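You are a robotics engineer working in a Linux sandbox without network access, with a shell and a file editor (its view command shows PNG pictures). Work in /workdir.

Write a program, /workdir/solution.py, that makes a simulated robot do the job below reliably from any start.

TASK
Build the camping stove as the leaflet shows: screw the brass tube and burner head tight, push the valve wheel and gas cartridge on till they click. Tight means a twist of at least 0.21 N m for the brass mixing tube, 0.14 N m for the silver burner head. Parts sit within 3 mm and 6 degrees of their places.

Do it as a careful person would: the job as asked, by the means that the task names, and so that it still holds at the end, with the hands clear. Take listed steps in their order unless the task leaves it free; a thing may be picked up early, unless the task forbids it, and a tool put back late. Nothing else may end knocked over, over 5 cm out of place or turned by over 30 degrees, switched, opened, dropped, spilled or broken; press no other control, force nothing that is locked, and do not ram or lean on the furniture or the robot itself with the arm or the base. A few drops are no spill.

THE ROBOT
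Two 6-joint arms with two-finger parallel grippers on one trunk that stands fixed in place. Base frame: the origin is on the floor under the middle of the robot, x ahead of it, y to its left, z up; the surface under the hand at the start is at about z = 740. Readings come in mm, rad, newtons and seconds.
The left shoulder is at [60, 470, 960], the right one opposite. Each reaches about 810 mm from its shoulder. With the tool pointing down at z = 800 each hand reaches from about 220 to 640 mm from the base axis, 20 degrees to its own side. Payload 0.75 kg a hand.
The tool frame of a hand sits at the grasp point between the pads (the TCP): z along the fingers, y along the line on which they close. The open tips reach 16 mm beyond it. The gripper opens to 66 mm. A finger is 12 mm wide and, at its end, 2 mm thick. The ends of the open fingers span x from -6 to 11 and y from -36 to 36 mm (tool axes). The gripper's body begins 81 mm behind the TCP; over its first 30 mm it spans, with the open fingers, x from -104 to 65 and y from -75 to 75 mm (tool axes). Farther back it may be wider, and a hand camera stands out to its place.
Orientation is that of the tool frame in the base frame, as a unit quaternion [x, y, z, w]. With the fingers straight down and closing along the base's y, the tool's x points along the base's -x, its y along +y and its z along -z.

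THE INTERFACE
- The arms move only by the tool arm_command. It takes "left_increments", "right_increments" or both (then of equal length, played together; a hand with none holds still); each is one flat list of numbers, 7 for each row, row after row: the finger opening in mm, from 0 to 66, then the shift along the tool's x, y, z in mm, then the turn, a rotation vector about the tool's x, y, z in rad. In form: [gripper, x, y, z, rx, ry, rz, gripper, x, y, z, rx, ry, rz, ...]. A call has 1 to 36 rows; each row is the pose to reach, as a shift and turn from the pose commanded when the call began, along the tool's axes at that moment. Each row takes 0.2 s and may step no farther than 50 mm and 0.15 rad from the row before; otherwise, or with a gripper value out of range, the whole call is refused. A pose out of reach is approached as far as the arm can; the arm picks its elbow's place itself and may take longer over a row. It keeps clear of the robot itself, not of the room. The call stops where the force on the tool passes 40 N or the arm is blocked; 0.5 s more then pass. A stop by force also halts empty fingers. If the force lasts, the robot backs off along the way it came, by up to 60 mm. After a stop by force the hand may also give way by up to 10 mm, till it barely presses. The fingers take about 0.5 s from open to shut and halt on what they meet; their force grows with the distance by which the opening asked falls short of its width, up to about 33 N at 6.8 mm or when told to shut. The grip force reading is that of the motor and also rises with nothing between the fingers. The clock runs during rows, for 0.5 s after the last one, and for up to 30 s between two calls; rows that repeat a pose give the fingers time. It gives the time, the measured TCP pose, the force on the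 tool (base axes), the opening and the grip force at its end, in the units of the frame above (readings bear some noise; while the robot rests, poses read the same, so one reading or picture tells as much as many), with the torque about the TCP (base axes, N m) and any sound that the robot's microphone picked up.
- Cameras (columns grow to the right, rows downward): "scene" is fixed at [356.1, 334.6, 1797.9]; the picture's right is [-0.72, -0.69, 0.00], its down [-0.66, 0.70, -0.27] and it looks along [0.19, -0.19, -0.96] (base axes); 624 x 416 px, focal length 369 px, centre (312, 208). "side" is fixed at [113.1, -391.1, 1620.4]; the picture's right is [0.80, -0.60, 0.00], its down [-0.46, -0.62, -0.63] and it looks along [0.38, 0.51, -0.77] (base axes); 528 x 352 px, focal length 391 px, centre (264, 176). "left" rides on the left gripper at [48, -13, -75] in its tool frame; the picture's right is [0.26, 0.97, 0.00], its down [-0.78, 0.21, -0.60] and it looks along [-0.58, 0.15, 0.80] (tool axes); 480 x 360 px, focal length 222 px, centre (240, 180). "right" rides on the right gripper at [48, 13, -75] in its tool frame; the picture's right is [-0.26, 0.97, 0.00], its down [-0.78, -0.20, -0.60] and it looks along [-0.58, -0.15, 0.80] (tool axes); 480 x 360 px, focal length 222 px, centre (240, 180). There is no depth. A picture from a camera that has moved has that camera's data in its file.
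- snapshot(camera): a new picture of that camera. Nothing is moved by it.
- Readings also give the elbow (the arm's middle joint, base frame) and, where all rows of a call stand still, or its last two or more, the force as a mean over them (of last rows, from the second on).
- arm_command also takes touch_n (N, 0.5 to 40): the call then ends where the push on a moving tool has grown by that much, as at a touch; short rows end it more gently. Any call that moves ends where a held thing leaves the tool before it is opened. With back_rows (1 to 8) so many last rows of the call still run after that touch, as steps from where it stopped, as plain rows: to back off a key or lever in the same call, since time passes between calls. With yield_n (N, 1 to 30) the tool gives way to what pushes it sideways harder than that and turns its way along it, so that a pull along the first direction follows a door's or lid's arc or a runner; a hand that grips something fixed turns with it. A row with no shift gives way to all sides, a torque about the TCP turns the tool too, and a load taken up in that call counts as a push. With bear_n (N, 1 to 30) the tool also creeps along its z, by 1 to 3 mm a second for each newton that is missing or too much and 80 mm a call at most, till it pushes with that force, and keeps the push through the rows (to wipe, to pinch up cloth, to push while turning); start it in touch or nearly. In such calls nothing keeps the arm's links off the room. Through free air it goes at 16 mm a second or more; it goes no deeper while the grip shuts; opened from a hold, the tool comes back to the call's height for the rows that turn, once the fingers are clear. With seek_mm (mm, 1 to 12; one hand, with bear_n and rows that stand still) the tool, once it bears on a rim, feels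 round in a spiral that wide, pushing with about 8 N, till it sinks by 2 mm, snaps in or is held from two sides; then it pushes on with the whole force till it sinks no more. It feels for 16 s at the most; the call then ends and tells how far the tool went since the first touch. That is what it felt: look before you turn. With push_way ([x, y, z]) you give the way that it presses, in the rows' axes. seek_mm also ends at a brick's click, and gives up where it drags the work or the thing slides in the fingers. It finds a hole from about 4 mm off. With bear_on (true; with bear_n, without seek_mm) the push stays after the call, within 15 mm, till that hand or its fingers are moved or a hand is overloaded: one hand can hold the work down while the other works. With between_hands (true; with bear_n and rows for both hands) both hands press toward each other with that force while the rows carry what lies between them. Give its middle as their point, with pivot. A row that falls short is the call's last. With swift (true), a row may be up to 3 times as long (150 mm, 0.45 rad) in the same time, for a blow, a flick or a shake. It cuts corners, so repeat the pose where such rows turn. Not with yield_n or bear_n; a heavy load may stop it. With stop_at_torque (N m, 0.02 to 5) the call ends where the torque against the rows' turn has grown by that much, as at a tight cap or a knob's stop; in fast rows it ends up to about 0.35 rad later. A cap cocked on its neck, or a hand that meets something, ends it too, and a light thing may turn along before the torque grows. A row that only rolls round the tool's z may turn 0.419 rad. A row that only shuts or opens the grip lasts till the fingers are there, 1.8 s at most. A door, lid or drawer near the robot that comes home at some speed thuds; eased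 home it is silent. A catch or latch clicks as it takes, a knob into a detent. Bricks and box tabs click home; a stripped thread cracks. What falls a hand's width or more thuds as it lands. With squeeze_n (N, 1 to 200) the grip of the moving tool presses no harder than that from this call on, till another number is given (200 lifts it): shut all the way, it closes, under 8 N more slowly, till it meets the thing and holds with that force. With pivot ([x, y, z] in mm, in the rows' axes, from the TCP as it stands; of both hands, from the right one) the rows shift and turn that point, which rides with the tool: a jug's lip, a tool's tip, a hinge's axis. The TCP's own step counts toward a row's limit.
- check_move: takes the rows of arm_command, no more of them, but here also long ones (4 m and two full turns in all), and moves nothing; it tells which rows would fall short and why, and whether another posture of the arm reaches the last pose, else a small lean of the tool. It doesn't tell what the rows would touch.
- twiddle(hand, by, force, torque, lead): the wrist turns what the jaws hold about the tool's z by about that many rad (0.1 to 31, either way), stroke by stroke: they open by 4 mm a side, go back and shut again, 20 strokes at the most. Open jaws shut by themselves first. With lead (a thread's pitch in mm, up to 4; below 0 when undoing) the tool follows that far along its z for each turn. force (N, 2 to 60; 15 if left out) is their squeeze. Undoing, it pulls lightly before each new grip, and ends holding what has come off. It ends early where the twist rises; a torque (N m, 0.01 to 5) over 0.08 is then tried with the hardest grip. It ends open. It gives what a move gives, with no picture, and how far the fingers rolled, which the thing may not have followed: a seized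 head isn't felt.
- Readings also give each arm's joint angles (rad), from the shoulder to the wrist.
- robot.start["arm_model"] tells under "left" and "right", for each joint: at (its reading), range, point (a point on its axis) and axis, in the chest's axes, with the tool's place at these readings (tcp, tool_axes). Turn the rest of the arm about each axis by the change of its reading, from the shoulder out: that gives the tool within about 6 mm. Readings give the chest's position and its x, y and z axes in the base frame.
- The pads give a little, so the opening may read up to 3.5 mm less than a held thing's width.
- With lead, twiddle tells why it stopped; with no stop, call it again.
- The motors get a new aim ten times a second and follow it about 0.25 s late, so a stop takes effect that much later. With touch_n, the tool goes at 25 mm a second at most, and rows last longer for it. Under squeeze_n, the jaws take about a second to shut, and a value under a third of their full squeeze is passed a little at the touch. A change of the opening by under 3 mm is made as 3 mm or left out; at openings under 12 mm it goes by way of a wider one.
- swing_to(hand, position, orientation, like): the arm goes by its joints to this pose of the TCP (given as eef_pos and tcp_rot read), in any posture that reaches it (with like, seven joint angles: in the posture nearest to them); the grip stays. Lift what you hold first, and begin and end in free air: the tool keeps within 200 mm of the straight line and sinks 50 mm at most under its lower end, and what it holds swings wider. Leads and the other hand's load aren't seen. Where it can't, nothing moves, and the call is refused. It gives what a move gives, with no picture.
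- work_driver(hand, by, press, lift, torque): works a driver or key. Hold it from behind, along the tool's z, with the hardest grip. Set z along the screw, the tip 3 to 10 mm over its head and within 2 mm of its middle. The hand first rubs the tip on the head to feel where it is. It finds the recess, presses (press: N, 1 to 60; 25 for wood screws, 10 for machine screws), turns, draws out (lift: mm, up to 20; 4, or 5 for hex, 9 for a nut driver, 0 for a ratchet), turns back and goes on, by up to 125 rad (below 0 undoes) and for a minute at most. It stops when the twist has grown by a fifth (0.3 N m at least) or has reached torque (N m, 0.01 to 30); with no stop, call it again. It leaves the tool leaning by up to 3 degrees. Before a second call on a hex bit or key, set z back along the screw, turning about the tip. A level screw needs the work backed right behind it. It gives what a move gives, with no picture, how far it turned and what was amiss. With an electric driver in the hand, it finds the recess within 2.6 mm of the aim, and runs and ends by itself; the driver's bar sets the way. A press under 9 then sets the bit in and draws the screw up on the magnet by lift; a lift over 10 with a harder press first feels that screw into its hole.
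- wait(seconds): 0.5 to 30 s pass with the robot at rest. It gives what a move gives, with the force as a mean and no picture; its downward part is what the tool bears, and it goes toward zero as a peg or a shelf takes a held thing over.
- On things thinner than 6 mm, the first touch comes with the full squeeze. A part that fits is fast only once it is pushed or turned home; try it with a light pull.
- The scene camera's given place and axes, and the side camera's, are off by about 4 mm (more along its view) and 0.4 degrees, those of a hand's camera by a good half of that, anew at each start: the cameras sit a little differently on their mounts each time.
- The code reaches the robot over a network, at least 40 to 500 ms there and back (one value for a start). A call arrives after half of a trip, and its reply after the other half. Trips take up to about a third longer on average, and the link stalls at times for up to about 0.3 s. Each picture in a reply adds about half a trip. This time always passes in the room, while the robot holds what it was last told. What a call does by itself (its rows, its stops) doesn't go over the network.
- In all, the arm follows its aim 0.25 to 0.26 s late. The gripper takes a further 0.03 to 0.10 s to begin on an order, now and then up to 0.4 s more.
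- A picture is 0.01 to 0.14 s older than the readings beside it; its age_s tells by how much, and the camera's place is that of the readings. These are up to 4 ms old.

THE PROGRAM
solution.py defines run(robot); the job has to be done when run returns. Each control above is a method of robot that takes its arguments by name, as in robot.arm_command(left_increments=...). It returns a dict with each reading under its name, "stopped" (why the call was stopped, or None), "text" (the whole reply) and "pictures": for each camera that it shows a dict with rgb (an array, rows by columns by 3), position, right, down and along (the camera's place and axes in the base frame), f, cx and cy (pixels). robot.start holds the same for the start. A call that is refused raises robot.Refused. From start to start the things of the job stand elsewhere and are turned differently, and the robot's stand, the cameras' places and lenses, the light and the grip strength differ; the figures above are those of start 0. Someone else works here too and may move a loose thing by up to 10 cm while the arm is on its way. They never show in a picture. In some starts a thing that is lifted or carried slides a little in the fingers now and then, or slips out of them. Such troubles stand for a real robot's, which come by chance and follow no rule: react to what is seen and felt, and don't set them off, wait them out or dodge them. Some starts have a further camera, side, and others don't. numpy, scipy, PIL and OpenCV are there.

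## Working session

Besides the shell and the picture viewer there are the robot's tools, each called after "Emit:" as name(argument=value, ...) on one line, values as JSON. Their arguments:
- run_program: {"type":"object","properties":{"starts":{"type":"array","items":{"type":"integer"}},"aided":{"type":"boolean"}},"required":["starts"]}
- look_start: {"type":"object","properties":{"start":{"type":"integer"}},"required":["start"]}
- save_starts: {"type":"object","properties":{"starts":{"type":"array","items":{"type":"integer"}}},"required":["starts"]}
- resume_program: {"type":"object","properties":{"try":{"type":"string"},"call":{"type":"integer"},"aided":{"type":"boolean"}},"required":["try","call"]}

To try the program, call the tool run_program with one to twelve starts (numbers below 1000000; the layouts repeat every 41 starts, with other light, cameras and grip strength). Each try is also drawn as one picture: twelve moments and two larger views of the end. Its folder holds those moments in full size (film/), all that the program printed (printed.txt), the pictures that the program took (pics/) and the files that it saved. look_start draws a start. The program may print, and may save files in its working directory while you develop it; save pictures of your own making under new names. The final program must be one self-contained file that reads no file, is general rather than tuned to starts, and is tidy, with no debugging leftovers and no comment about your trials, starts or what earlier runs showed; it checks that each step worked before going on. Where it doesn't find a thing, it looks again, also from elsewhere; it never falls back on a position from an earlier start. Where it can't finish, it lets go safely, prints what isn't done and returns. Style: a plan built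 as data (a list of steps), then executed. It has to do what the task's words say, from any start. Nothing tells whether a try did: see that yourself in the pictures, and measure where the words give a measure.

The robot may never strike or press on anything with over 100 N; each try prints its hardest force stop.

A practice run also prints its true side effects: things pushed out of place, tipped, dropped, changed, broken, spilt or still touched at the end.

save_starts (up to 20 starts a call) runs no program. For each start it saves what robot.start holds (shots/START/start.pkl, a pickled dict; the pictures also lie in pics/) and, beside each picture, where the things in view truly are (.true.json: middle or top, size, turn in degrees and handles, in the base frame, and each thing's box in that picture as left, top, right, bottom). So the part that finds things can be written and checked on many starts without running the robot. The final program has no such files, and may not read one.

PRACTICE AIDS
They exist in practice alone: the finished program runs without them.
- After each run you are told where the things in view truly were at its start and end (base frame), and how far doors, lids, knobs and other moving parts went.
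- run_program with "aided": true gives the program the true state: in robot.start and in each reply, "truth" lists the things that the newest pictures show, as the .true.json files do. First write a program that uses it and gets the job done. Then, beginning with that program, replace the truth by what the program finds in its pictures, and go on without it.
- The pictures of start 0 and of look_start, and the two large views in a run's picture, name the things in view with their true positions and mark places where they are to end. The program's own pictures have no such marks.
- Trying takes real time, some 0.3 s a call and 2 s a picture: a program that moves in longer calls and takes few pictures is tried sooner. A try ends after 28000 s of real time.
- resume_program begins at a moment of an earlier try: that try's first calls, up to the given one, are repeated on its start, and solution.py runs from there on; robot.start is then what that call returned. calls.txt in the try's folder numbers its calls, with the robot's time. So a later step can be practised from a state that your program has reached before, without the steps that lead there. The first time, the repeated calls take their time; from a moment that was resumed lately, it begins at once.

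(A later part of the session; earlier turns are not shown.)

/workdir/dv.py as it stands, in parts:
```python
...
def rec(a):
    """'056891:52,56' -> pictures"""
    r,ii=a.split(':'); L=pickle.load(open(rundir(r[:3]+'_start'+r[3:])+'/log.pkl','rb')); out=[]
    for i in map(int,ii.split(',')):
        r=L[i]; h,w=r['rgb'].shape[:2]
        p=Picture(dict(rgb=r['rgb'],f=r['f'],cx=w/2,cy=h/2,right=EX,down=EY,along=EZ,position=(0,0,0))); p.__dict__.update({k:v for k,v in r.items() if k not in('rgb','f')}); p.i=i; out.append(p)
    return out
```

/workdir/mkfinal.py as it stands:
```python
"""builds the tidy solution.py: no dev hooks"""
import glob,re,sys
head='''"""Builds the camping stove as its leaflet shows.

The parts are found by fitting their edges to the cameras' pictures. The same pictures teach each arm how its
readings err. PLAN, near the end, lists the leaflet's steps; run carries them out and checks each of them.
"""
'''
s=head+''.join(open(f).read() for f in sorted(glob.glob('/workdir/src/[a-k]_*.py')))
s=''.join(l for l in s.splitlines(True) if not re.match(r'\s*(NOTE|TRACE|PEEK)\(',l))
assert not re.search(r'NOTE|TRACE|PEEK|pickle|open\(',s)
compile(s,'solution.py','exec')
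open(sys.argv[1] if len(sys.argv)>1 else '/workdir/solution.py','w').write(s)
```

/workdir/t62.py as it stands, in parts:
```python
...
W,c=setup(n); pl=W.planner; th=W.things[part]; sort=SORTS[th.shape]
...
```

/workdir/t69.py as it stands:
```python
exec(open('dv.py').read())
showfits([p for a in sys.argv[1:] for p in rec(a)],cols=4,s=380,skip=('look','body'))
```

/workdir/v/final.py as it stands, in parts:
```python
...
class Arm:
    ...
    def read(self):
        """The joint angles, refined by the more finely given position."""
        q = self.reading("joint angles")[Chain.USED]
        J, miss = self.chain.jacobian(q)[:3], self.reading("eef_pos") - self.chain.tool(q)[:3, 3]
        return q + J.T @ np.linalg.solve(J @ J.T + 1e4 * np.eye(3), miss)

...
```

Emit:
run_program(starts=[899,861,863,867,868,870,873,874,878,881,885,888])

```text
start 899: the program ran to its end; ended at 2393 s after 924 calls; force stops 0; side effects: none; picture: runs/058_start899/film.png
truly, at the start (base frame, mm): black slotted dish middle [381.0, -322.0, 763.0], turned -71.0 degrees; steel pot arm middle [374.0, 439.0, 789.0], turned 0.0 degrees; steel pot arm middle [374.0, 389.0, 789.0], turned 0.0 degrees; steel pot arm middle [374.0, 339.0, 789.0], turned 0.0 degrees; gold wind petal middle [508.0, 474.0, 784.0], turned 0.0 degrees; gold wind petal middle [508.0, 434.0, 784.0], turned 0.0 degrees; gold wind petal middle [508.0, 394.0, 784.0], turned 0.0 degrees; gold wind petal middle [508.0, 354.0, 784.0], turned 0.0 degrees; gold wind petal middle [508.0, 314.0, 784.0], turned 0.0 degrees; gold wind petal middle [508.0, 274.0, 784.0], turned 0.0 degrees; brass mixing tube middle [298.0, -142.0, 772.0], turned 103.0 degrees; silver burner head middle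 [325.0, -66.0, 762.0], turned 89.0 degrees; black valve wheel middle [355.0, -12.0, 763.0], turned 75.0 degrees; blue gas cartridge middle [573.0, -83.0, 787.0], turned -180.0 degrees; stove board middle [458.0, 90.0, 753.0], turned -90.0 degrees; orange stove body middle [458.0, 116.0, 786.0], turned -90.0 degrees
truly, at the end (base frame, mm): black slotted dish middle [459.0, 150.0, 801.0], turned -90.0 degrees; steel pot arm middle [415.0, 127.0, 831.0], turned -151.0 degrees; steel pot arm middle [459.0, 200.0, 831.0], turned 90.0 degrees; steel pot arm middle [501.0, 126.0, 831.0], turned -30.0 degrees; gold wind petal middle [489.0, 203.0, 825.0], turned -30.0 degrees; gold wind petal middle [519.0, 150.0, 825.0], turned -90.0 degrees; gold wind petal middle [428.0, 203.0, 825.0], turned 30.0 degrees; gold wind petal middle [398.0, 149.0, 825.0], turned -89.0 degrees; gold wind petal middle [428.0, 98.0, 825.0], turned -30.0 degrees; gold wind petal middle [489.0, 98.0, 825.0], turned -150.0 degrees; brass mixing tube middle [459.0, 150.0, 823.0], turned 13.0 degrees; silver burner head middle [459.0, 150.0, 838.0], turned 108.0 degrees; black valve wheel middle [459.0, 56.0, 816.0], turned 60.0 degrees; blue gas cartridge middle [459.0, -55.0, 788.0], turned 0.0 degrees; green hiking shorts middle [529.0, -593.0, 773.0], its own corners (two of the hem, then the upper outer ends) [[481.0, -583.0, 741.0], [487.0, -700.0, 741.0], [596.0, -714.0, 745.0], [622.0, -565.0, 743.0]], the middle of its top edge [550.0, -669.0, 741.0], 19% lying open
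Trying again: the dish isn't where it was.
Trying again: the petal 6 doesn't go into its seat.
The stove is built.

start 861: the program ran to its end; ended at 2667 s after 1121 calls; force stops 1, the hardest at 40 N; side effects: none; picture: runs/058_start861/film.png
truly, at the start (base frame, mm): black slotted dish middle [527.0, -259.0, 763.0], turned 161.0 degrees; steel pot arm middle [474.0, 439.0, 789.0], turned 0.0 degrees; steel pot arm middle [474.0, 389.0, 789.0], turned 0.0 degrees; steel pot arm middle [474.0, 339.0, 789.0], turned 0.0 degrees; gold wind petal middle [608.0, 474.0, 784.0], turned 0.0 degrees; gold wind petal middle [608.0, 434.0, 784.0], turned 0.0 degrees; gold wind petal middle [608.0, 394.0, 784.0], turned 0.0 degrees; gold wind petal middle [608.0, 354.0, 784.0], turned 0.0 degrees; gold wind petal middle [608.0, 314.0, 784.0], turned 0.0 degrees; gold wind petal middle [608.0, 274.0, 784.0], turned 0.0 degrees; brass mixing tube middle [519.0, -102.0, 772.0], turned -129.0 degrees; silver burner head middle [538.0, -22.0, 762.0], turned -137.0 degrees; black valve wheel middle [410.0, -138.0, 763.0], turned 140.0 degrees; blue gas cartridge middle [673.0, -83.0, 787.0], turned -180.0 degrees; stove board middle [558.0, 90.0, 753.0], turned -90.0 degrees; orange stove body middle [558.0, 116.0, 786.0], turned -90.0 degrees
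truly, at the end (base frame, mm): black slotted dish middle [514.0, 137.0, 801.0], turned -85.0 degrees; steel pot arm middle [473.0, 108.0, 831.0], turned -145.0 degrees; steel pot arm middle [510.0, 186.0, 831.0], turned 95.0 degrees; steel pot arm middle [559.0, 116.0, 831.0], turned -25.0 degrees; gold wind petal middle [540.0, 192.0, 825.0], turned -25.0 degrees; gold wind petal middle [575.0, 142.0, 825.0], turned -85.0 degrees; gold wind petal middle [479.0, 186.0, 825.0], turned 35.0 degrees; gold wind petal middle [454.0, 132.0, 825.0], turned -85.0 degrees; gold wind petal middle [489.0, 82.0, 825.0], turned -25.0 degrees; gold wind petal middle [549.0, 87.0, 825.0], turned -145.0 degrees; brass mixing tube middle [514.0, 137.0, 823.0], turned -116.0 degrees; silver burner head middle [514.0, 137.0, 838.0], turned -128.0 degrees; black valve wheel middle [522.0, 43.0, 816.0], turned 56.0 degrees; blue gas cartridge middle [533.0, -68.0, 788.0], turned 15.0 degrees
Trying again: the stove had stuck aslant in its nest.
The stove is built.

start 863: the program ran to its end; ended at 2403 s after 983 calls; force stops 0; side effects: none; picture: runs/058_start863/film.png
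truly, at the start (base frame, mm): black slotted dish middle [387.0, -260.0, 763.0], turned 160.0 degrees; steel pot arm middle [424.0, 439.0, 789.0], turned 0.0 degrees; steel pot arm middle [424.0, 389.0, 789.0], turned 0.0 degrees; steel pot arm middle [424.0, 339.0, 789.0], turned 0.0 degrees; gold wind petal middle [558.0, 474.0, 784.0], turned 0.0 degrees; gold wind petal middle [558.0, 434.0, 784.0], turned 0.0 degrees; gold wind petal middle [558.0, 394.0, 784.0], turned 0.0 degrees; gold wind petal middle [558.0, 354.0, 784.0], turned 0.0 degrees; gold wind petal middle [558.0, 314.0, 784.0], turned 0.0 degrees; gold wind petal middle [558.0, 274.0, 784.0], turned 0.0 degrees; brass mixing tube middle [361.0, 25.0, 772.0], turned -103.0 degrees; silver burner head middle [471.0, -80.0, 762.0], turned -102.0 degrees; black valve wheel middle [557.0, -133.0, 763.0], turned 66.0 degrees; blue gas cartridge middle [623.0, -83.0, 787.0], turned -180.0 degrees; orange stove body middle [508.0, 116.0, 786.0], turned -90.0 degrees; stove board middle [508.0, 90.0, 753.0], turned -90.0 degrees
truly, at the end (base frame, mm): black slotted dish middle [463.0, 137.0, 801.0], turned -85.0 degrees; steel pot arm middle [422.0, 109.0, 831.0], turned -146.0 degrees; steel pot arm middle [459.0, 186.0, 831.0], turned 95.0 degrees; steel pot arm middle [509.0, 118.0, 831.0], turned -25.0 degrees; gold wind petal middle [489.0, 192.0, 825.0], turned -25.0 degrees; gold wind petal middle [524.0, 143.0, 825.0], turned -85.0 degrees; gold wind petal middle [429.0, 187.0, 825.0], turned 35.0 degrees; gold wind petal middle [402.0, 132.0, 825.0], turned -85.0 degrees; gold wind petal middle [437.0, 82.0, 825.0], turned -25.0 degrees; gold wind petal middle [498.0, 88.0, 825.0],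 turned -144.0 degrees; brass mixing tube middle [463.0, 137.0, 823.0], turned -96.0 degrees; silver burner head middle [463.0, 137.0, 838.0], turned -91.0 degrees; black valve wheel middle [471.0, 43.0, 816.0], turned 85.0 degrees; blue gas cartridge middle [481.0, -68.0, 788.0], turned 24.0 degrees; green hiking shorts middle [579.0, -593.0, 773.0], its own corners (two of the hem, then the upper outer ends) [[531.0, -583.0, 741.0], [537.0, -700.0, 741.0], [646.0, -714.0, 745.0], [672.0, -565.0, 743.0]], the middle of its top edge [600.0, -669.0, 741.0], 19% lying open
Trying again: the stove had stuck aslant in its nest.
The stove is built.

start 867: the program ran to its end; ended at 2611 s after 1008 calls; force stops 0; side effects: none; picture: runs/058_start867/film.png
truly, at the start (base frame, mm): black slotted dish middle [521.0, -229.0, 763.0], turned -61.0 degrees; steel pot arm middle [474.0, 489.0, 789.0], turned 0.0 degrees; steel pot arm middle [474.0, 439.0, 789.0], turned 0.0 degrees; steel pot arm middle [474.0, 389.0, 789.0], turned 0.0 degrees; gold wind petal middle [608.0, 524.0, 784.0], turned 0.0 degrees; gold wind petal middle [608.0, 484.0, 784.0], turned 0.0 degrees; gold wind petal middle [608.0, 444.0, 784.0], turned 0.0 degrees; gold wind petal middle [608.0, 404.0, 784.0], turned 0.0 degrees; gold wind petal middle [608.0, 364.0, 784.0], turned 0.0 degrees; gold wind petal middle [608.0, 324.0, 784.0], turned 0.0 degrees; brass mixing tube middle [552.0, -88.0, 772.0], turned -60.0 degrees; silver burner head middle [659.0, 168.0, 762.0], turned -32.0 degrees; black valve wheel middle [442.0, 184.0, 763.0], turned 179.0 degrees; blue gas cartridge middle [673.0, -33.0, 787.0], turned -180.0 degrees; stove board middle [558.0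, 140.0, 753.0], turned -90.0 degrees; orange stove body middle [558.0, 166.0, 786.0], turned -90.0 degrees
truly, at the end (base frame, mm): black slotted dish middle [514.0, 186.0, 801.0], turned -86.0 degrees; steel pot arm middle [473.0, 158.0, 831.0], turned -146.0 degrees; steel pot arm middle [511.0, 235.0, 831.0], turned 94.0 degrees; steel pot arm middle [558.0, 164.0, 831.0], turned -26.0 degrees; gold wind petal middle [540.0, 241.0, 825.0], turned -26.0 degrees; gold wind petal middle [574.0, 191.0, 825.0], turned -86.0 degrees; gold wind petal middle [480.0, 236.0, 825.0], turned 34.0 degrees; gold wind petal middle [453.0, 181.0, 825.0], turned -86.0 degrees; gold wind petal middle [488.0, 131.0, 825.0], turned -26.0 degrees; gold wind petal middle [548.0, 136.0, 825.0], turned 34.0 degrees; brass mixing tube middle [514.0, 186.0, 823.0], turned -29.0 degrees; silver burner head middle [514.0, 186.0, 838.0], turned -21.0 degrees; black valve wheel middle [521.0, 92.0, 816.0], turned 152.0 degrees; blue gas cartridge middle [531.0, -19.0, 788.0], turned -175.0 degrees; green hiking shorts middle [629.0, -543.0, 773.0], its own corners (two of the hem, then the upper outer ends) [[581.0, -533.0, 741.0], [587.0, -650.0, 741.0], [696.0, -664.0, 745.0], [722.0, -515.0, 743.0]], the middle of its top edge [650.0, -619.0, 741.0], 19% lying open
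Trying again: the stove had stuck aslant in its nest.
Trying again: the petal 5 doesn't go into its seat.
The stove is built.

start 868: the program ran to its end; ended at 2498 s after 973 calls; force stops 0; side effects: none; picture: runs/058_start868/film.png
truly, at the start (base frame, mm): black slotted dish middle [485.0, -407.0, 763.0], turned -158.0 degrees; steel pot arm middle [373.0, 339.0, 789.0], turned 0.0 degrees; steel pot arm middle [373.0, 289.0, 789.0], turned 0.0 degrees; steel pot arm middle [373.0, 239.0, 789.0], turned 0.0 degrees; gold wind petal middle [508.0, 374.0, 784.0], turned 0.0 degrees; gold wind petal middle [508.0, 334.0, 784.0], turned 0.0 degrees; gold wind petal middle [508.0, 294.0, 784.0], turned 0.0 degrees; gold wind petal middle [508.0, 254.0, 784.0], turned 0.0 degrees; gold wind petal middle [508.0, 214.0, 784.0], turned 0.0 degrees; gold wind petal middle [508.0, 174.0, 784.0], turned 0.0 degrees; brass mixing tube middle [474.0, -130.0, 772.0], turned -127.0 degrees; silver burner head middle [452.0, -200.0, 762.0], turned -18.0 degrees; black valve wheel middle [324.0, 12.0, 763.0], turned 75.0 degrees; blue gas cartridge middle [573.0, -183.0, 787.0], turned -180.0 degrees; orange stove body middle [458.0, 17.0, 786.0], turned -90.0 degrees; stove board middle [458.0, -10.0, 753.0], turned -90.0 degrees
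truly, at the end (base frame, mm): black slotted dish middle [458.0, 49.0, 801.0], turned 150.0 degrees; steel pot arm middle [415.0, 25.0, 831.0], turned -150.0 degrees; steel pot arm middle [459.0, 98.0, 831.0], turned 90.0 degrees; steel pot arm middle [501.0, 24.0, 831.0], turned -30.0 degrees; gold wind petal middle [489.0, 102.0, 825.0], turned -30.0 degrees; gold wind petal middle [519.0, 49.0, 825.0], turned -90.0 degrees; gold wind petal middle [428.0, 102.0, 825.0], turned -150.0 degrees; gold wind petal middle [398.0, 49.0, 825.0], turned -90.0 degrees; gold wind petal middle [428.0, -3.0, 825.0], turned -30.0 degrees; gold wind petal middle [488.0, -4.0, 825.0], turned -150.0 degrees; brass mixing tube middle [458.0, 50.0, 823.0], turned -105.0 degrees; silver burner head middle [458.0, 50.0, 838.0], turned 77.0 degrees; black valve wheel middle [458.0, -44.0, 816.0], turned 30.0 degrees; blue gas cartridge middle [457.0, -157.0, 788.0], turned 24.0 degrees; green hiking shorts middle [529.0, -692.0, 773.0], its own corners (two of the hem, then the upper outer ends) [[482.0, -682.0, 741.0], [487.0, -799.0, 741.0], [596.0, -814.0, 745.0], [622.0, -665.0, 743.0]], the middle of its top edge [551.0, -769.0, 741.0], 19% lying open
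Trying again: the petal 2 doesn't go into its seat.
The stove is built.

start 870: the program ran to its end; ended at 2848 s after 1100 calls; force stops 0; side effects: none; picture: runs/058_start870/film.png
truly, at the start (base frame, mm): black slotted dish middle [520.0, -360.0, 763.0], turned 167.0 degrees; steel pot arm middle [474.0, 389.0, 789.0], turned 0.0 degrees; steel pot arm middle [474.0, 339.0, 789.0], turned 0.0 degrees; steel pot arm middle [474.0, 289.0, 789.0], turned 0.0 degrees; gold wind petal middle [608.0, 424.0, 784.0], turned 0.0 degrees; gold wind petal middle [608.0, 384.0, 784.0], turned 0.0 degrees; gold wind petal middle [608.0, 344.0, 784.0], turned 0.0 degrees; gold wind petal middle [608.0, 304.0, 784.0], turned 0.0 degrees; gold wind petal middle [608.0, 264.0, 784.0], turned 0.0 degrees; gold wind petal middle [608.0, 224.0, 784.0], turned 0.0 degrees; brass mixing tube middle [584.0, -153.0, 772.0], turned -55.0 degrees; silver burner head middle [411.0, -197.0, 762.0], turned -136.0 degrees; black valve wheel middle [448.0, 24.0, 763.0], turned 88.0 degrees; blue gas cartridge middle [673.0, -133.0, 787.0], turned -180.0 degrees; orange stove body middle [558.0, 66.0, 786.0], turned -90.0 degrees; stove board middle [558.0, 40.0, 753.0], turned -90.0 degrees
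truly, at the end (base frame, mm): black slotted dish middle [513.0, 88.0, 801.0], turned -84.0 degrees; steel pot arm middle [474.0, 58.0, 831.0], turned -144.0 degrees; steel pot arm middle [508.0, 137.0, 831.0], turned 96.0 degrees; steel pot arm middle [559.0, 67.0, 831.0], turned -25.0 degrees; gold wind petal middle [538.0, 143.0, 825.0], turned -24.0 degrees; gold wind petal middle [574.0, 94.0, 825.0], turned -84.0 degrees; gold wind petal middle [478.0, 137.0, 825.0], turned -144.0 degrees; gold wind petal middle [453.0, 81.0, 825.0], turned -84.0 degrees; gold wind petal middle [488.0, 32.0, 825.0], turned -24.0 degrees; gold wind petal middle [550.0, 39.0, 825.0], turned -144.0 degrees; brass mixing tube middle [514.0, 87.0, 823.0], turned -14.0 degrees; silver burner head middle [514.0, 87.0, 838.0], turned -117.0 degrees; black valve wheel middle [522.0, -6.0, 816.0], turned 92.0 degrees; blue gas cartridge middle [533.0, -117.0, 788.0], turned -174.0 degrees
Trying again: the petal 2 doesn't go into its seat.
The stove is built.

start 873: the program ran to its end; ended at 1056 s after 368 calls; force stops 0; side effects: none; picture: runs/058_start873/film.png
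truly, at the start (base frame, mm): black slotted dish middle [328.0, -184.0, 763.0], turned 84.0 degrees; steel pot arm middle [374.0, 489.0, 789.0], turned 0.0 degrees; steel pot arm middle [374.0, 439.0, 789.0], turned 0.0 degrees; steel pot arm middle [374.0, 389.0, 789.0], turned 0.0 degrees; gold wind petal middle [508.0, 524.0, 784.0], turned 0.0 degrees; gold wind petal middle [508.0, 484.0, 784.0], turned 0.0 degrees; gold wind petal middle [508.0, 444.0, 784.0], turned 0.0 degrees; gold wind petal middle [508.0, 404.0, 784.0], turned 0.0 degrees; gold wind petal middle [508.0, 364.0, 784.0], turned 0.0 degrees; gold wind petal middle [508.0, 324.0, 784.0], turned 0.0 degrees; brass mixing tube middle [394.0, 27.0, 772.0], turned 141.0 degrees; silver burner head middle [301.0, -19.0, 762.0], turned -29.0 degrees; black valve wheel middle [470.0, -97.0, 763.0], turned 13.0 degrees; blue gas cartridge middle [573.0, -33.0, 787.0], turned -180.0 degrees; orange stove body middle [458.0, 166.0, 786.0], turned -90.0 degrees; stove board middle [458.0, 140.0, 753.0], turned -90.0 degrees
truly, at the end (base frame, mm): black slotted dish middle [458.0, 200.0, 801.0], turned 29.0 degrees; steel pot arm middle [374.0, 487.0, 789.0], turned 0.0 degrees; steel pot arm middle [374.0, 437.0, 789.0], turned 0.0 degrees; steel pot arm middle [374.0, 387.0, 789.0], turned 0.0 degrees; gold wind petal middle [508.0, 522.0, 784.0], turned 0.0 degrees; gold wind petal middle [508.0, 482.0, 784.0], turned 0.0 degrees; gold wind petal middle [508.0, 442.0, 784.0], turned 0.0 degrees; gold wind petal middle [508.0, 402.0, 784.0], turned 0.0 degrees; gold wind petal middle [508.0, 362.0, 784.0], turned 0.0 degrees; gold wind petal middle [508.0, 322.0, 784.0], turned 0.0 degrees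; brass mixing tube middle [458.0, 200.0, 823.0], turned 130.0 degrees; silver burner head middle [301.0, -19.0, 762.0], turned -29.0 degrees; black valve wheel middle [485.0, -158.0, 763.0], turned 12.0 degrees; blue gas cartridge middle [573.0, -34.0, 787.0], turned -180.0 degrees; green hiking shorts middle [529.0, -543.0, 773.0], its own corners (two of the hem, then the upper outer ends) [[481.0, -533.0, 741.0], [487.0, -650.0, 741.0], [596.0, -664.0, 745.0], [622.0, -515.0, 743.0]], the middle of its top edge [550.0, -619.0, 741.0], 19% lying open; orange stove body middle [458.0, 166.0, 786.0], turned -91.0 degrees
Trying again: no hand can bring the head to its place.
Trying again: no hand can bring the head to its place.
Trying again: no hand can bring the head to its place.
Trying again: no hand can bring the head to its place.
Trying again: no hand can bring the head to its place.
Trying again: no hand can bring the head to its place.
Stopping: no hand can bring the head to its place.
Not done: head, wheel, pot arm 1, pot arm 2, pot arm 3, petal 1, petal 2, petal 3, petal 4, petal 5, petal 6, cartridge.

start 874: the program ran to its end; ended at 2744 s after 1124 calls; force stops 0; side effects: none; picture: runs/058_start874/film.png
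truly, at the start (base frame, mm): black slotted dish middle [545.0, -223.0, 763.0], turned 14.0 degrees; steel pot arm middle [474.0, 489.0, 789.0], turned 0.0 degrees; steel pot arm middle [474.0, 439.0, 789.0], turned 0.0 degrees; steel pot arm middle [474.0, 389.0, 789.0], turned 0.0 degrees; gold wind petal middle [608.0, 524.0, 784.0], turned 0.0 degrees; gold wind petal middle [608.0, 484.0, 784.0], turned 0.0 degrees; gold wind petal middle [608.0, 444.0, 784.0], turned 0.0 degrees; gold wind petal middle [608.0, 404.0, 784.0], turned 0.0 degrees; gold wind petal middle [608.0, 364.0, 784.0], turned 0.0 degrees; gold wind petal middle [608.0, 324.0, 784.0], turned 0.0 degrees; brass mixing tube middle [499.0, 8.0, 772.0], turned -108.0 degrees; silver burner head middle [591.0, 41.0, 762.0], turned 178.0 degrees; black valve wheel middle [545.0, -77.0, 763.0], turned -97.0 degrees; blue gas cartridge middle [673.0, -33.0, 787.0], turned -180.0 degrees; orange stove body middle [558.0, 166.0, 786.0], turned -90.0 degrees; stove board middle [558.0, 140.0, 753.0], turned -90.0 degrees
truly, at the end (base frame, mm): black slotted dish middle [514.0, 186.0, 801.0], turned 35.0 degrees; steel pot arm middle [474.0, 156.0, 831.0], turned -145.0 degrees; steel pot arm middle [510.0, 235.0, 831.0], turned 94.0 degrees; steel pot arm middle [558.0, 164.0, 831.0], turned -26.0 degrees; gold wind petal middle [539.0, 241.0, 825.0], turned -25.0 degrees; gold wind petal middle [575.0, 190.0, 825.0], turned -85.0 degrees; gold wind petal middle [480.0, 236.0, 825.0], turned 35.0 degrees; gold wind petal middle [453.0, 181.0, 825.0], turned -85.0 degrees; gold wind petal middle [487.0, 131.0, 825.0], turned -25.0 degrees; gold wind petal middle [548.0, 136.0, 825.0], turned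 35.0 degrees; brass mixing tube middle [514.0, 186.0, 823.0], turned -108.0 degrees; silver burner head middle [514.0, 186.0, 838.0], turned 171.0 degrees; black valve wheel middle [522.0, 92.0, 816.0], turned -66.0 degrees; blue gas cartridge middle [529.0, -19.0, 788.0], turned -176.0 degrees; green hiking shorts middle [629.0, -543.0, 773.0], its own corners (two of the hem, then the upper outer ends) [[581.0, -533.0, 741.0], [587.0, -650.0, 741.0], [696.0, -664.0, 745.0], [722.0, -515.0, 743.0]], the middle of its top edge [650.0, -619.0, 741.0], 19% lying open
Trying again: the left hand can't reach that far.
Trying again: the left hand can't reach that far.
Trying again: the left hand can't reach that far.
Trying again: the left hand can't reach that far.
Trying again: the petal 6 doesn't go into its seat.
The stove is built.

start 878: the program ran to its end; ended at 2123 s after 890 calls; force stops 0; side effects: none; picture: runs/058_start878/film.png
truly, at the start (base frame, mm): black slotted dish middle [428.0, -326.0, 763.0], turned -40.0 degrees; steel pot arm middle [374.0, 439.0, 789.0], turned 0.0 degrees; steel pot arm middle [374.0, 389.0, 789.0], turned 0.0 degrees; steel pot arm middle [374.0, 339.0, 789.0], turned 0.0 degrees; gold wind petal middle [508.0, 474.0, 784.0], turned 0.0 degrees; gold wind petal middle [508.0, 434.0, 784.0], turned 0.0 degrees; gold wind petal middle [508.0, 394.0, 784.0], turned 0.0 degrees; gold wind petal middle [508.0, 354.0, 784.0], turned 0.0 degrees; gold wind petal middle [508.0, 314.0, 784.0], turned 0.0 degrees; gold wind petal middle [508.0, 274.0, 784.0], turned 0.0 degrees; brass mixing tube middle [475.0, -82.0, 772.0], turned -146.0 degrees; silver burner head middle [323.0, 101.0, 762.0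], turned 143.0 degrees; black valve wheel middle [346.0, 15.0, 763.0], turned 180.0 degrees; blue gas cartridge middle [573.0, -83.0, 787.0], turned -180.0 degrees; orange stove body middle [458.0, 116.0, 786.0], turned -90.0 degrees; stove board middle [458.0, 90.0, 753.0], turned -90.0 degrees
truly, at the end (base frame, mm): black slotted dish middle [458.0, 150.0, 801.0], turned 30.0 degrees; steel pot arm middle [414.0, 127.0, 831.0], turned -150.0 degrees; steel pot arm middle [458.0, 200.0, 831.0], turned 90.0 degrees; steel pot arm middle [502.0, 127.0, 831.0], turned -30.0 degrees; gold wind petal middle [489.0, 203.0, 825.0], turned -30.0 degrees; gold wind petal middle [519.0, 150.0, 825.0], turned -90.0 degrees; gold wind petal middle [428.0, 203.0, 825.0], turned 30.0 degrees; gold wind petal middle [398.0, 150.0, 825.0], turned -90.0 degrees; gold wind petal middle [428.0, 97.0, 825.0], turned -30.0 degrees; gold wind petal middle [489.0, 98.0, 825.0], turned -150.0 degrees; brass mixing tube middle [459.0, 150.0, 823.0], turned -108.0 degrees; silver burner head middle [459.0, 150.0, 838.0], turned 171.0 degrees; black valve wheel middle [458.0, 56.0, 816.0], turned -167.0 degrees; blue gas cartridge middle [459.0, -56.0, 788.0], turned 2.0 degrees; green hiking shorts middle [529.0, -593.0, 773.0], its own corners (two of the hem, then the upper outer ends) [[481.0, -583.0, 741.0], [487.0, -700.0, 741.0], [596.0, -714.0, 745.0], [622.0, -565.0, 743.0]], the middle of its top edge [550.0, -669.0, 741.0], 19% lying open
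Trying again: the stove had stuck aslant in its nest.
The stove is built.

start 881: the program ran to its end; ended at 2123 s after 773 calls; force stops 0; side effects: none; picture: runs/058_start881/film.png
truly, at the start (base frame, mm): black slotted dish middle [315.0, -332.0, 763.0], turned -46.0 degrees; steel pot arm middle [324.0, 339.0, 789.0], turned 0.0 degrees; steel pot arm middle [324.0, 289.0, 789.0], turned 0.0 degrees; steel pot arm middle [324.0, 239.0, 789.0], turned 0.0 degrees; gold wind petal middle [458.0, 374.0, 784.0], turned 0.0 degrees; gold wind petal middle [458.0, 334.0, 784.0], turned 0.0 degrees; gold wind petal middle [458.0, 294.0, 784.0], turned 0.0 degrees; gold wind petal middle [458.0, 254.0, 784.0], turned 0.0 degrees; gold wind petal middle [458.0, 214.0, 784.0], turned 0.0 degrees; gold wind petal middle [458.0, 174.0, 784.0], turned 0.0 degrees; brass mixing tube middle [322.0, -20.0, 772.0], turned 168.0 degrees; silver burner head middle [337.0, -204.0, 762.0], turned -5.0 degrees; black valve wheel middle [282.0, -161.0, 763.0], turned -101.0 degrees; blue gas cartridge middle [523.0, -183.0, 787.0], turned -180.0 degrees; orange stove body middle [408.0, 16.0, 786.0], turned -90.0 degrees; stove board middle [408.0, -10.0, 753.0], turned -90.0 degrees
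truly, at the end (base frame, mm): black slotted dish middle [408.0, 50.0, 801.0], turned 151.0 degrees; steel pot arm middle [367.0, 23.0, 831.0], turned -149.0 degrees; steel pot arm middle [408.0, 100.0, 831.0], turned 91.0 degrees; steel pot arm middle [452.0, 26.0, 831.0], turned -29.0 degrees; gold wind petal middle [438.0, 103.0, 825.0], turned -29.0 degrees; gold wind petal middle [469.0, 51.0, 825.0], turned -89.0 degrees; gold wind petal middle [377.0, 102.0, 825.0], turned -149.0 degrees; gold wind petal middle [348.0, 49.0, 825.0], turned -89.0 degrees; gold wind petal middle [379.0, -3.0, 825.0], turned -29.0 degrees; gold wind petal middle [440.0, -2.0, 825.0], turned -149.0 degrees; brass mixing tube middle [408.0, 50.0, 823.0], turned 113.0 degrees; silver burner head middle [408.0, 50.0, 838.0], turned -37.0 degrees; black valve wheel middle [408.0, -44.0, 816.0], turned -86.0 degrees; blue gas cartridge middle [408.0, -155.0, 788.0], turned -180.0 degrees; green hiking shorts middle [479.0, -693.0, 773.0], its own corners (two of the hem, then the upper outer ends) [[431.0, -683.0, 741.0], [437.0, -800.0, 741.0], [546.0, -814.0, 745.0], [572.0, -665.0, 743.0]], the middle of its top edge [500.0, -769.0, 741.0], 19% lying open
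Trying again: the stove had stuck aslant in its nest.
The stove is built.

start 885: the program ran to its end; ended at 2395 s after 992 calls; force stops 0; side effects: none; picture: runs/058_start885/film.png
truly, at the start (base frame, mm): black slotted dish middle [495.0, -303.0, 763.0], turned -168.0 degrees; steel pot arm middle [424.0, 439.0, 789.0], turned 0.0 degrees; steel pot arm middle [424.0, 389.0, 789.0], turned 0.0 degrees; steel pot arm middle [424.0, 339.0, 789.0], turned 0.0 degrees; gold wind petal middle [558.0, 474.0, 784.0], turned 0.0 degrees; gold wind petal middle [558.0, 434.0, 784.0], turned 0.0 degrees; gold wind petal middle [558.0, 394.0, 784.0], turned 0.0 degrees; gold wind petal middle [558.0, 354.0, 784.0], turned 0.0 degrees; gold wind petal middle [558.0, 314.0, 784.0], turned 0.0 degrees; gold wind petal middle [558.0, 274.0, 784.0], turned 0.0 degrees; brass mixing tube middle [355.0, -164.0, 772.0], turned 150.0 degrees; silver burner head middle [394.0, 147.0, 762.0], turned 163.0 degrees; black valve wheel middle [400.0, 55.0, 763.0], turned 75.0 degrees; blue gas cartridge middle [623.0, -83.0, 787.0], turned -180.0 degrees; stove board middle [508.0, 90.0, 753.0], turned -90.0 degrees; orange stove body middle [508.0, 116.0, 786.0], turned -90.0 degrees
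truly, at the end (base frame, mm): black slotted dish middle [462.0, 135.0, 801.0], turned -85.0 degrees; steel pot arm middle [420.0, 108.0, 831.0], turned -145.0 degrees; steel pot arm middle [458.0, 185.0, 831.0], turned 95.0 degrees; steel pot arm middle [507.0, 114.0, 831.0], turned -25.0 degrees; gold wind petal middle [488.0, 190.0, 825.0], turned -25.0 degrees; gold wind petal middle [522.0, 140.0, 825.0], turned -85.0 degrees; gold wind petal middle [427.0, 185.0, 825.0], turned 35.0 degrees; gold wind petal middle [401.0, 130.0, 825.0], turned -85.0 degrees; gold wind petal middle [436.0, 80.0, 825.0], turned -25.0 degrees; gold wind petal middle [496.0, 85.0, 825.0], turned -145.0 degrees; brass mixing tube middle [462.0, 135.0, 823.0], turned 160.0 degrees; silver burner head middle [462.0, 135.0, 838.0], turned 147.0 degrees; black valve wheel middle [470.0, 42.0, 816.0], turned 92.0 degrees; blue gas cartridge middle [480.0, -69.0, 788.0], turned 82.0 degrees; green hiking shorts middle [579.0, -593.0, 773.0], its own corners (two of the hem, then the upper outer ends) [[531.0, -583.0, 741.0], [537.0, -700.0, 741.0], [646.0, -714.0, 745.0], [672.0, -565.0, 743.0]], the middle of its top edge [600.0, -669.0, 741.0], 19% lying open
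The stove is built.

start 888: the program ran to its end; ended at 2497 s after 1008 calls; force stops 0; side effects: none; picture: runs/058_start888/film.png
truly, at the start (base frame, mm): black slotted dish middle [487.0, -473.0, 763.0], turned -65.0 degrees; steel pot arm middle [374.0, 289.0, 789.0], turned 0.0 degrees; steel pot arm middle [374.0, 239.0, 789.0], turned 0.0 degrees; steel pot arm middle [374.0, 189.0, 789.0], turned 0.0 degrees; gold wind petal middle [508.0, 324.0, 784.0], turned 0.0 degrees; gold wind petal middle [508.0, 284.0, 784.0], turned 0.0 degrees; gold wind petal middle [508.0, 244.0, 784.0], turned 0.0 degrees; gold wind petal middle [508.0, 204.0, 784.0], turned 0.0 degrees; gold wind petal middle [508.0, 164.0, 784.0], turned 0.0 degrees; gold wind petal middle [508.0, 124.0, 784.0], turned 0.0 degrees; brass mixing tube middle [324.0, -265.0, 772.0], turned -24.0 degrees; silver burner head middle [306.0, -91.0, 762.0], turned -122.0 degrees; black valve wheel middle [430.0, -206.0, 763.0], turned 124.0 degrees; blue gas cartridge middle [573.0, -233.0, 787.0], turned -180.0 degrees; orange stove body middle [458.0, -34.0, 786.0], turned -90.0 degrees; stove board middle [458.0, -60.0, 753.0], turned -90.0 degrees
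truly, at the end (base frame, mm): black slotted dish middle [459.0, -1.0, 801.0], turned -90.0 degrees; steel pot arm middle [416.0, -26.0, 831.0], turned -150.0 degrees; steel pot arm middle [459.0, 48.0, 831.0], turned 90.0 degrees; steel pot arm middle [501.0, -26.0, 831.0], turned -30.0 degrees; gold wind petal middle [489.0, 52.0, 825.0], turned -30.0 degrees; gold wind petal middle [519.0, -1.0, 825.0], turned -90.0 degrees; gold wind petal middle [429.0, 52.0, 825.0], turned -150.0 degrees; gold wind petal middle [398.0, -1.0, 825.0], turned -90.0 degrees; gold wind petal middle [428.0, -54.0, 825.0], turned -30.0 degrees; gold wind petal middle [489.0, -53.0, 825.0], turned -150.0 degrees; brass mixing tube middle [459.0, 0.0, 823.0], turned -136.0 degrees; silver burner head middle [459.0, 0.0, 838.0], turned 169.0 degrees; black valve wheel middle [459.0, -94.0, 816.0], turned 160.0 degrees; blue gas cartridge middle [459.0, -206.0, 788.0], turned 0.0 degrees; green hiking shorts middle [529.0, -743.0, 773.0], its own corners (two of the hem, then the upper outer ends) [[481.0, -733.0, 741.0], [487.0, -850.0, 741.0], [596.0, -864.0, 745.0], [622.0, -715.0, 743.0]], the middle of its top edge [550.0, -819.0, 741.0], 19% lying open
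The stove is built.
```

```bash
cd /workdir; python mkfinal.py; grep -n "askew\|wider\|slid " runs/058*/notes.txt | cut -c1-200; echo; grep -n "head" runs/058_start873/notes.txt | cut -c1-190 | head -50; echo; grep -n -B12 "can't reach" runs/058_start874/notes.txt | cut -c1-190 | head -90
```

```text
runs/058_start863/notes.txt:733:[2259] wider 191 0.47 0.53 0.37
runs/058_start863/notes.txt:736:[2262] wider 169 0.51 0.56 1.56
runs/058_start878/notes.txt:474:[1494] wider 204 0.45 0.8 2.27
runs/058_start899/notes.txt:66:[354] askew dish 0 0.21 False [  1.    17.26 -11.17  26.6    4.06   9.38]
runs/058_start899/notes.txt:138:[540] askew tube 0.43 0.53 False [ 2.54 -0.83 -0.38 -2.15 -1.63  0.54]
runs/058_start899/notes.txt:144:[547] askew tube 0.45 0.52 False [-1.55 -0.92  1.35 -0.11 -0.5   0.01]
runs/058_start899/notes.txt:739:[2128] wider 191 0.55 0.55 0.52

6:[20] spots head [-148.   -218.      1.21] [-154.   -216.      1.17]
26:[180] spots head [-148.   -218.      1.22] [-154.   -216.      1.17]
35:[223] spots head [-148.   -218.      1.21] [-154.   -216.      1.16]
38:  r head n88 sup0.77 z0.9 [-0.93 -0.57  0.15  0.   -0.01 -0.  ] #22
39:  r head n114 sup0.80 z1.4 [-0.59 -1.62  2.5  -7.5  -3.37 -0.  ] #22
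40:  r head n88 sup0.77 z6.4 [-8.95 -0.7   0.12  0.   -0.03 -0.  ] #22
41:[242] ease head 0.07 0.02
46:[260] spots head [-148.   -218.      1.22] [-154.   -216.      1.17]
54:[307] spots head [-150.   -218.      1.21] [-154.   -216.      1.16]
66:[341] spots head [-150.   -218.      1.22] [-154.   -216.      1.17]
116:[451] spots head [-148.   -218.      1.21] [-154.   -216.      1.16]
223:CHECKPOINT head call 303
224:[783] STEP head
227:[792] spots head [-148.   -218.      1.21] [-154.   -216.      1.17]
230:  r head n110 sup0.73 z0.6 [ 0.71 -0.35 -0.03 -0.01  0.02  0.  ] #60
231:  r head n114 sup0.74 z0.5 [ 0.66 -0.73 -0.25 -2.5   0.79  0.  ] #60
232:  r head n53 sup0.84 z1.2 [-1.47  0.94  0.   -0.    0.01  0.  ] #60
233:[809] ease head inf inf
234:[809] TROUBLE no hand can bring the head to its place
235:CHECKPOINT head+ call 311
236:[809] STEP head
239:[830] spots head [-148.   -218.      1.21] [-154.   -216.      1.16]
242:  r head n46 sup0.75 z0.5 [-0.35  0.53  0.    0.    0.01 -0.  ] #63
243:  r head n58 sup0.81 z0.4 [-0.52  0.22 -0.59  0.12  2.16  0.  ] #63
244:  r head n46 sup0.76 z0.5 [-0.21  0.67  0.    0.    0.01 -0.  ] #63
245:[847] ease head inf inf
246:[847] TROUBLE no hand can bring the head to its place
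247:CHECKPOINT head++ call 320
248:[847] STEP head
251:[868] spots head [-148.   -218.      1.21] [-154.   -216.      1.16]
254:  r head n52 sup0.80 z0.3 [ 0.29 -0.26 -0.   -0.    0.01  0.  ] #66
255:  r head n58 sup0.81 z0.3 [ 0.12 -0.4  -0.7  -0.17  1.61 -0.  ] #66
256:  r head n52 sup0.80 z0.3 [ 0.44 -0.15 -0.01 -0.    0.01  0.  ] #66
257:[885] ease head inf inf
258:[885] TROUBLE no hand can bring the head to its place
259:CHECKPOINT head+++ call 329
260:[885] STEP head
263:[906] spots head [-148.   -218.      1.22] [-154.   -216.      1.17]
266:  r head n51 sup0.78 z0.1 [ 0.02 -0.07 -0.    0.    0.01 -0.  ] #69
267:  r head n58 sup0.82 z0.4 [-0.14 -0.27 -1.    0.46  1.96  0.  ] #69
268:  r head n51 sup0.78 z0.1 [ 0.02 -0.07 -0.    0.    0.01 -0.  ] #69
269:[923] ease head inf inf
270:[923] TROUBLE no hand can bring the head to its place
271:CHECKPOINT head++++ call 338
272:[923] STEP head
275:[944] spots head [-148.   -218.      1.22] [-154.   -216.      1.17]
278:  r head n42 sup0.82 z0.3 [-0.4   0.19  0.   -0.01  0.01  0.  ] #72
279:  r head n59 sup0.80 z0.6 [-0.74  0.48  1.41  0.54  2.51  0.  ] #72
280:  r head n42 sup0.82 z0.3 [-0.27  0.35  0.   -0.01  0.01  0.  ] #72
281:[961] ease head inf inf

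552-CHECKPOINT petal1 call 769
553-[1891] STEP petal 1
554-[1891] direct 6.89 stretch 587.99 tilt 60.0 lean 0.0
555-  l look n300 sup0.70 z4.5 [ 1.13  0.47  0.96 -0.19  0.14  0.12] #142
556-  l look n240 sup0.69 z1.6 [ 0.34  0.29  0.23  0.03  0.03 -0.  ] #143
557-[1917] pick left petal 1 gap 0.8 off [-0.41 -0.35  0.72 -0.01 -0.13  0.28]
558-[1921] lifted 64.08 0.8
559-  l look n118 sup0.72 z2.0 [ 0.02 -0.16  0.07  0.2   0.03  0.03] #144
560-  r look n184 sup0.83 z0.6 [-0.01 -0.12 -0.09  0.02  0.06 -0.  ] #145
561-  r shown n103 sup0.86 z0.5 [ 1.71  0.38 -0.43  0.09  0.2  -0.02] #145
562-[1939]   shown 0 0 [ 0.84  0.04 -0.2   0.03 -0.04 -0.01]
563-[1946] direct 3.28 stretch 588.03 tilt 60.1 lean 0.0
564:[1946] TROUBLE the left hand can't reach that far
565-CHECKPOINT petal1+ call 786
566-[1949] STEP petal 1
567-  l look n110 sup0.73 z1.4 [-0.01 -0.16  0.22  0.11 -0.   -0.01] #146
568-  r look n187 sup0.84 z0.8 [-0.04 -0.1  -0.04  0.04  0.07  0.01] #147
569-  r shown n102 sup0.84 z0.7 [-0.34  0.75 -1.85  0.05  0.66 -0.01] #147
570-[1957]   shown 0 0 [-0.32  0.08 -0.82  0.04  0.52 -0.01]
571-[1964] direct 5.26 stretch 587.84 tilt 60.62 lean 0.0
572:[1964] TROUBLE the left hand can't reach that far
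573-CHECKPOINT petal1++ call 793
574-[1968] STEP petal 1
575-  l look n126 sup0.70 z1.3 [ 0.04 -0.08 -0.03  0.09  0.08  0.02] #148
576-  r look n191 sup0.83 z0.6 [-0.   -0.04  0.03  0.03  0.06  0.  ] #149
577-  r shown n95 sup0.83 z0.8 [ 0.16  0.93 -1.33  0.08 -0.03 -0.02] #149
578-[1976]   shown 0 0 [ 0.08  0.12 -0.58  0.05 -0.04 -0.01]
579-[1983] direct 7.26 stretch 587.9 tilt 60.57 lean 0.0
580:[1983] TROUBLE the left hand can't reach that far
581-CHECKPOINT petal1+++ call 800
582-[1986] STEP petal 1
583-  l look n122 sup0.73 z1.0 [ 0.02 -0.07  0.02  0.09  0.02  0.01] #150
584-  r look n192 sup0.80 z0.4 [ 0.   -0.06 -0.04  0.02  0.04 -0.01] #151
585-  r shown n96 sup0.84 z0.5 [ 0.16  0.61 -1.08  0.1   0.03 -0.02] #151
586-[1994]   shown 0 0 [ 0.07  0.09 -0.47  0.05  0.   -0.01]
587-[2001] relay inf direct 9.28
588-[2001] direct 9.28 stretch 588.02 tilt 60.58 lean 0.0
589:[2001] TROUBLE the left hand can't reach that far
```

```bash
cd /workdir && OMP_NUM_THREADS=1 python t69.py 058873:22,60,63,66; cat > t73.py <<'E'
exec(open('dv.py').read())
for p in rec('058873:22,60,63'):
    for f in p.fits:
        if f[0]=='head': W=p.cam@f[1]; print(p.i,round(f[3],2),len(f[2]),W[:3,3],W[:3,2])
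E
python t73.py;  sed -n 589,625p runs/058_start874/notes.txt | cut -c1-170; sed -n 465,482p runs/058_start878/notes.txt | cut -c1-170
```

```text
22 0.77 88 [-157.07 -218.71    0.15] [-0. -0.  1.]
22 0.8 114 [-156.74 -219.77    2.5 ] [-0.06  0.13  0.99]
22 0.77 88 [-156.95 -218.7     0.12] [-0. -0.  1.]
60 0.73 110 [-156.5  -219.2    -0.03] [0. 0. 1.]
60 0.74 113 [-156.55 -219.58   -0.25] [0.01 0.04 1.  ]
60 0.84 53 [-156.69 -219.91  -15.  ] [0. 0. 1.]
63 0.75 46 [-157.04 -219.38  -14.99] [0. 0. 1.]
63 0.81 58 [-157.2  -219.69  -15.59] [ 0.04 -0.    1.  ]
63 0.76 46 [-157.04 -219.39  -15.  ] [ 0. -0.  1.]
[2001] TROUBLE the left hand can't reach that far
CHECKPOINT petal1++++ call 807
[2005] STEP petal 1
  l look n127 sup0.70 z1.0 [ 0.01 -0.11  0.15  0.08  0.02  0.  ] #152
  r look n191 sup0.83 z0.4 [ 0.04 -0.06  0.    0.01  0.04  0.  ] #153
  r shown n102 sup0.84 z0.3 [-0.26  0.35 -0.35  0.16  0.5  -0.02] #153
[2013]   shown 0 0 [-0.25  0.07 -0.14  0.06  0.4  -0.01]
[2020] relay inf direct 11.23
[2020] direct 11.23 stretch 587.67 tilt 60.98 lean 0.0
  l look n87 sup0.63 z0.6 [ 0.04  0.05  0.15 -0.01 -0.05  0.04] #154
  l body n649 sup0.64 z1.8 [-0.26  0.13  0.62  0.1  -0.16 -0.07] #154
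  l body n652 sup0.64 z0.4 [-0.24  0.15  0.64  0.15 -0.18 -0.05] #154
  l dish n486 sup0.64 z0.5 [ 0.03  0.01  0.06  0.03  0.01 -0.01] #154
  l petal 1 n77 sup0.69 z1.8 [ 0.5  -0.34  0.91 -0.32 -0.1   0.33] #154
[2040]   toward [0. 0.] 20 -> [-0.9  -0.05 14.02  0.4   0.52 -0.43] [ 18.5 -22.5  -7.3]
[2041]   toward [0. 0.] 15 -> [-0.63 -0.51  9.53 -0.05  0.48 -0.2 ] [ 1.1 -1.  -0.5]
  l look n74 sup0.71 z0.6 [ 0.02  0.02 -0.07  0.03  0.03  0.02] #155
  l body n831 sup0.58 z2.1 [ 0.14  0.15  0.13  0.32 -0.12  0.11] #155
  l body n829 sup0.58 z0.4 [ 0.25  0.26  0.15  0.39 -0.21  0.22] #155
  l dish n544 sup0.62 z2.4 [ 0.09 -0.06  0.01  0.03  0.3   0.03] #155
  l petal 1 n72 sup0.79 z0.8 [ 0.24  0.04  0.31 -0.02 -0.11  0.  ] #155
[2045]   try 0 [0. 0.] [0. 0.] [-0.13 -0.16 12.49]
[2046]   toward [0. 0.] 4 -> [-0.05 -0.14  6.85 -0.04 -0.02 -0.28] [ 1.6 -1.6  3.4]
[2048]   toward [0. 0.] 1 -> [-0.09 -0.22  2.18  0.12  0.03 -0.35] [ 1.8 -3.4  2.9]
[2050]   toward [-0.03 -0.07] -1 -> [-0.11  0.51 -0.47  0.36 -0.42 -0.15] [-13.2  17.2   4.1]
  l look n82 sup0.71 z0.3 [-0.03 -0.01 -0.04  0.01  0.02 -0.01] #156
  l body n1189 sup0.61 z1.0 [ 0.16  0.05 -0.13 -0.11 -0.01 -0.25] #156
  l body n1189 sup0.61 z0.2 [ 0.18  0.04 -0.15 -0.13 -0.01 -0.28] #156
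  l dish n864 sup0.61 z1.9 [ 0.31 -0.14 -0.1  -0.02  0.11 -0.09] #156
  l petal 1 n96 sup0.71 z0.9 [ 0.09  0.14 -0.06  1.16 -0.41  0.4 ] #156
[2055] seated petal 1 [ 0.09  0.46 -0.04  5.63 -0.42  0.38] [0.51 1.21] 0.71
[2055] judged petal 1 [ 0.09  0.46 -0.04  5.63 -0.42  0.38] 1
CHECKPOINT petal2 call 828
[2055] STEP petal 2
[2055] direct 0.4 stretch 571.58 tilt 0.0 lean 0.0
  l look n262 sup0.67 z1.2 [-0.01  0.19 -0.26 -0.07  0.02 -0.03] #157
  l look n216 sup0.74 z1.1 [ 0.25  0.12 -0.09 -0.03 -0.01 -0.03] #158
  l body n1073 sup0.61 z0.2 [ 0.15 -0.2   0.18 -0.05 -0.1  -0.1 ] #105
  l dish n721 sup0.60 z0.8 [ 0.04  0.03 -0.03 -0.05  0.1  -0.07] #105
  l pot arm 3 n91 sup0.61 z1.3 [ 0.17 -0.17 -0.14  1.2  -3.12  0.06] #105
[1476] seated pot arm 3 [ 0.17 -0.17 -0.14  1.19 -3.1   0.06] [0.98 0.75] 0.61
[1476] judged pot arm 3 [ 0.17 -0.17 -0.14  1.19 -3.1   0.06] 1
CHECKPOINT petal1 call 616
[1476] STEP petal 1
[1476] relay 4.4 direct 6.05
  l look n254 sup0.79 z6.8 [1.86 1.07 0.05 0.17 0.51 0.04] #106
[1494] wider 204 0.45 0.8 2.27
  l look n173 sup0.80 z2.3 [ 2.91  1.48  0.43  0.28  0.24 -0.04] #107
[1498] pick left petal 1 gap 0.8 off [ 0.28  0.86  0.2  -0.15 -0.09 -0.33]
[1502] lifted 65.34 0.8
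[1502] route 0 9
  l look n37 sup0.84 z0.7 [ 0.21 -0.01  0.19  0.01  0.07 -0.  ] #108
  l petal 1 n77 sup0.79 z1.1 [-0.51  0.07  0.41  0.06 -0.06  0.11] #108
  r look n310 sup0.77 z0.7 [-0.02 -0.02 -0.31 -0.02  0.05  0.01] #109
  r look n323 sup0.75 z0.8 [ 0.03 -0.02 -0.11 -0.03  0.05  0.02] #110
```

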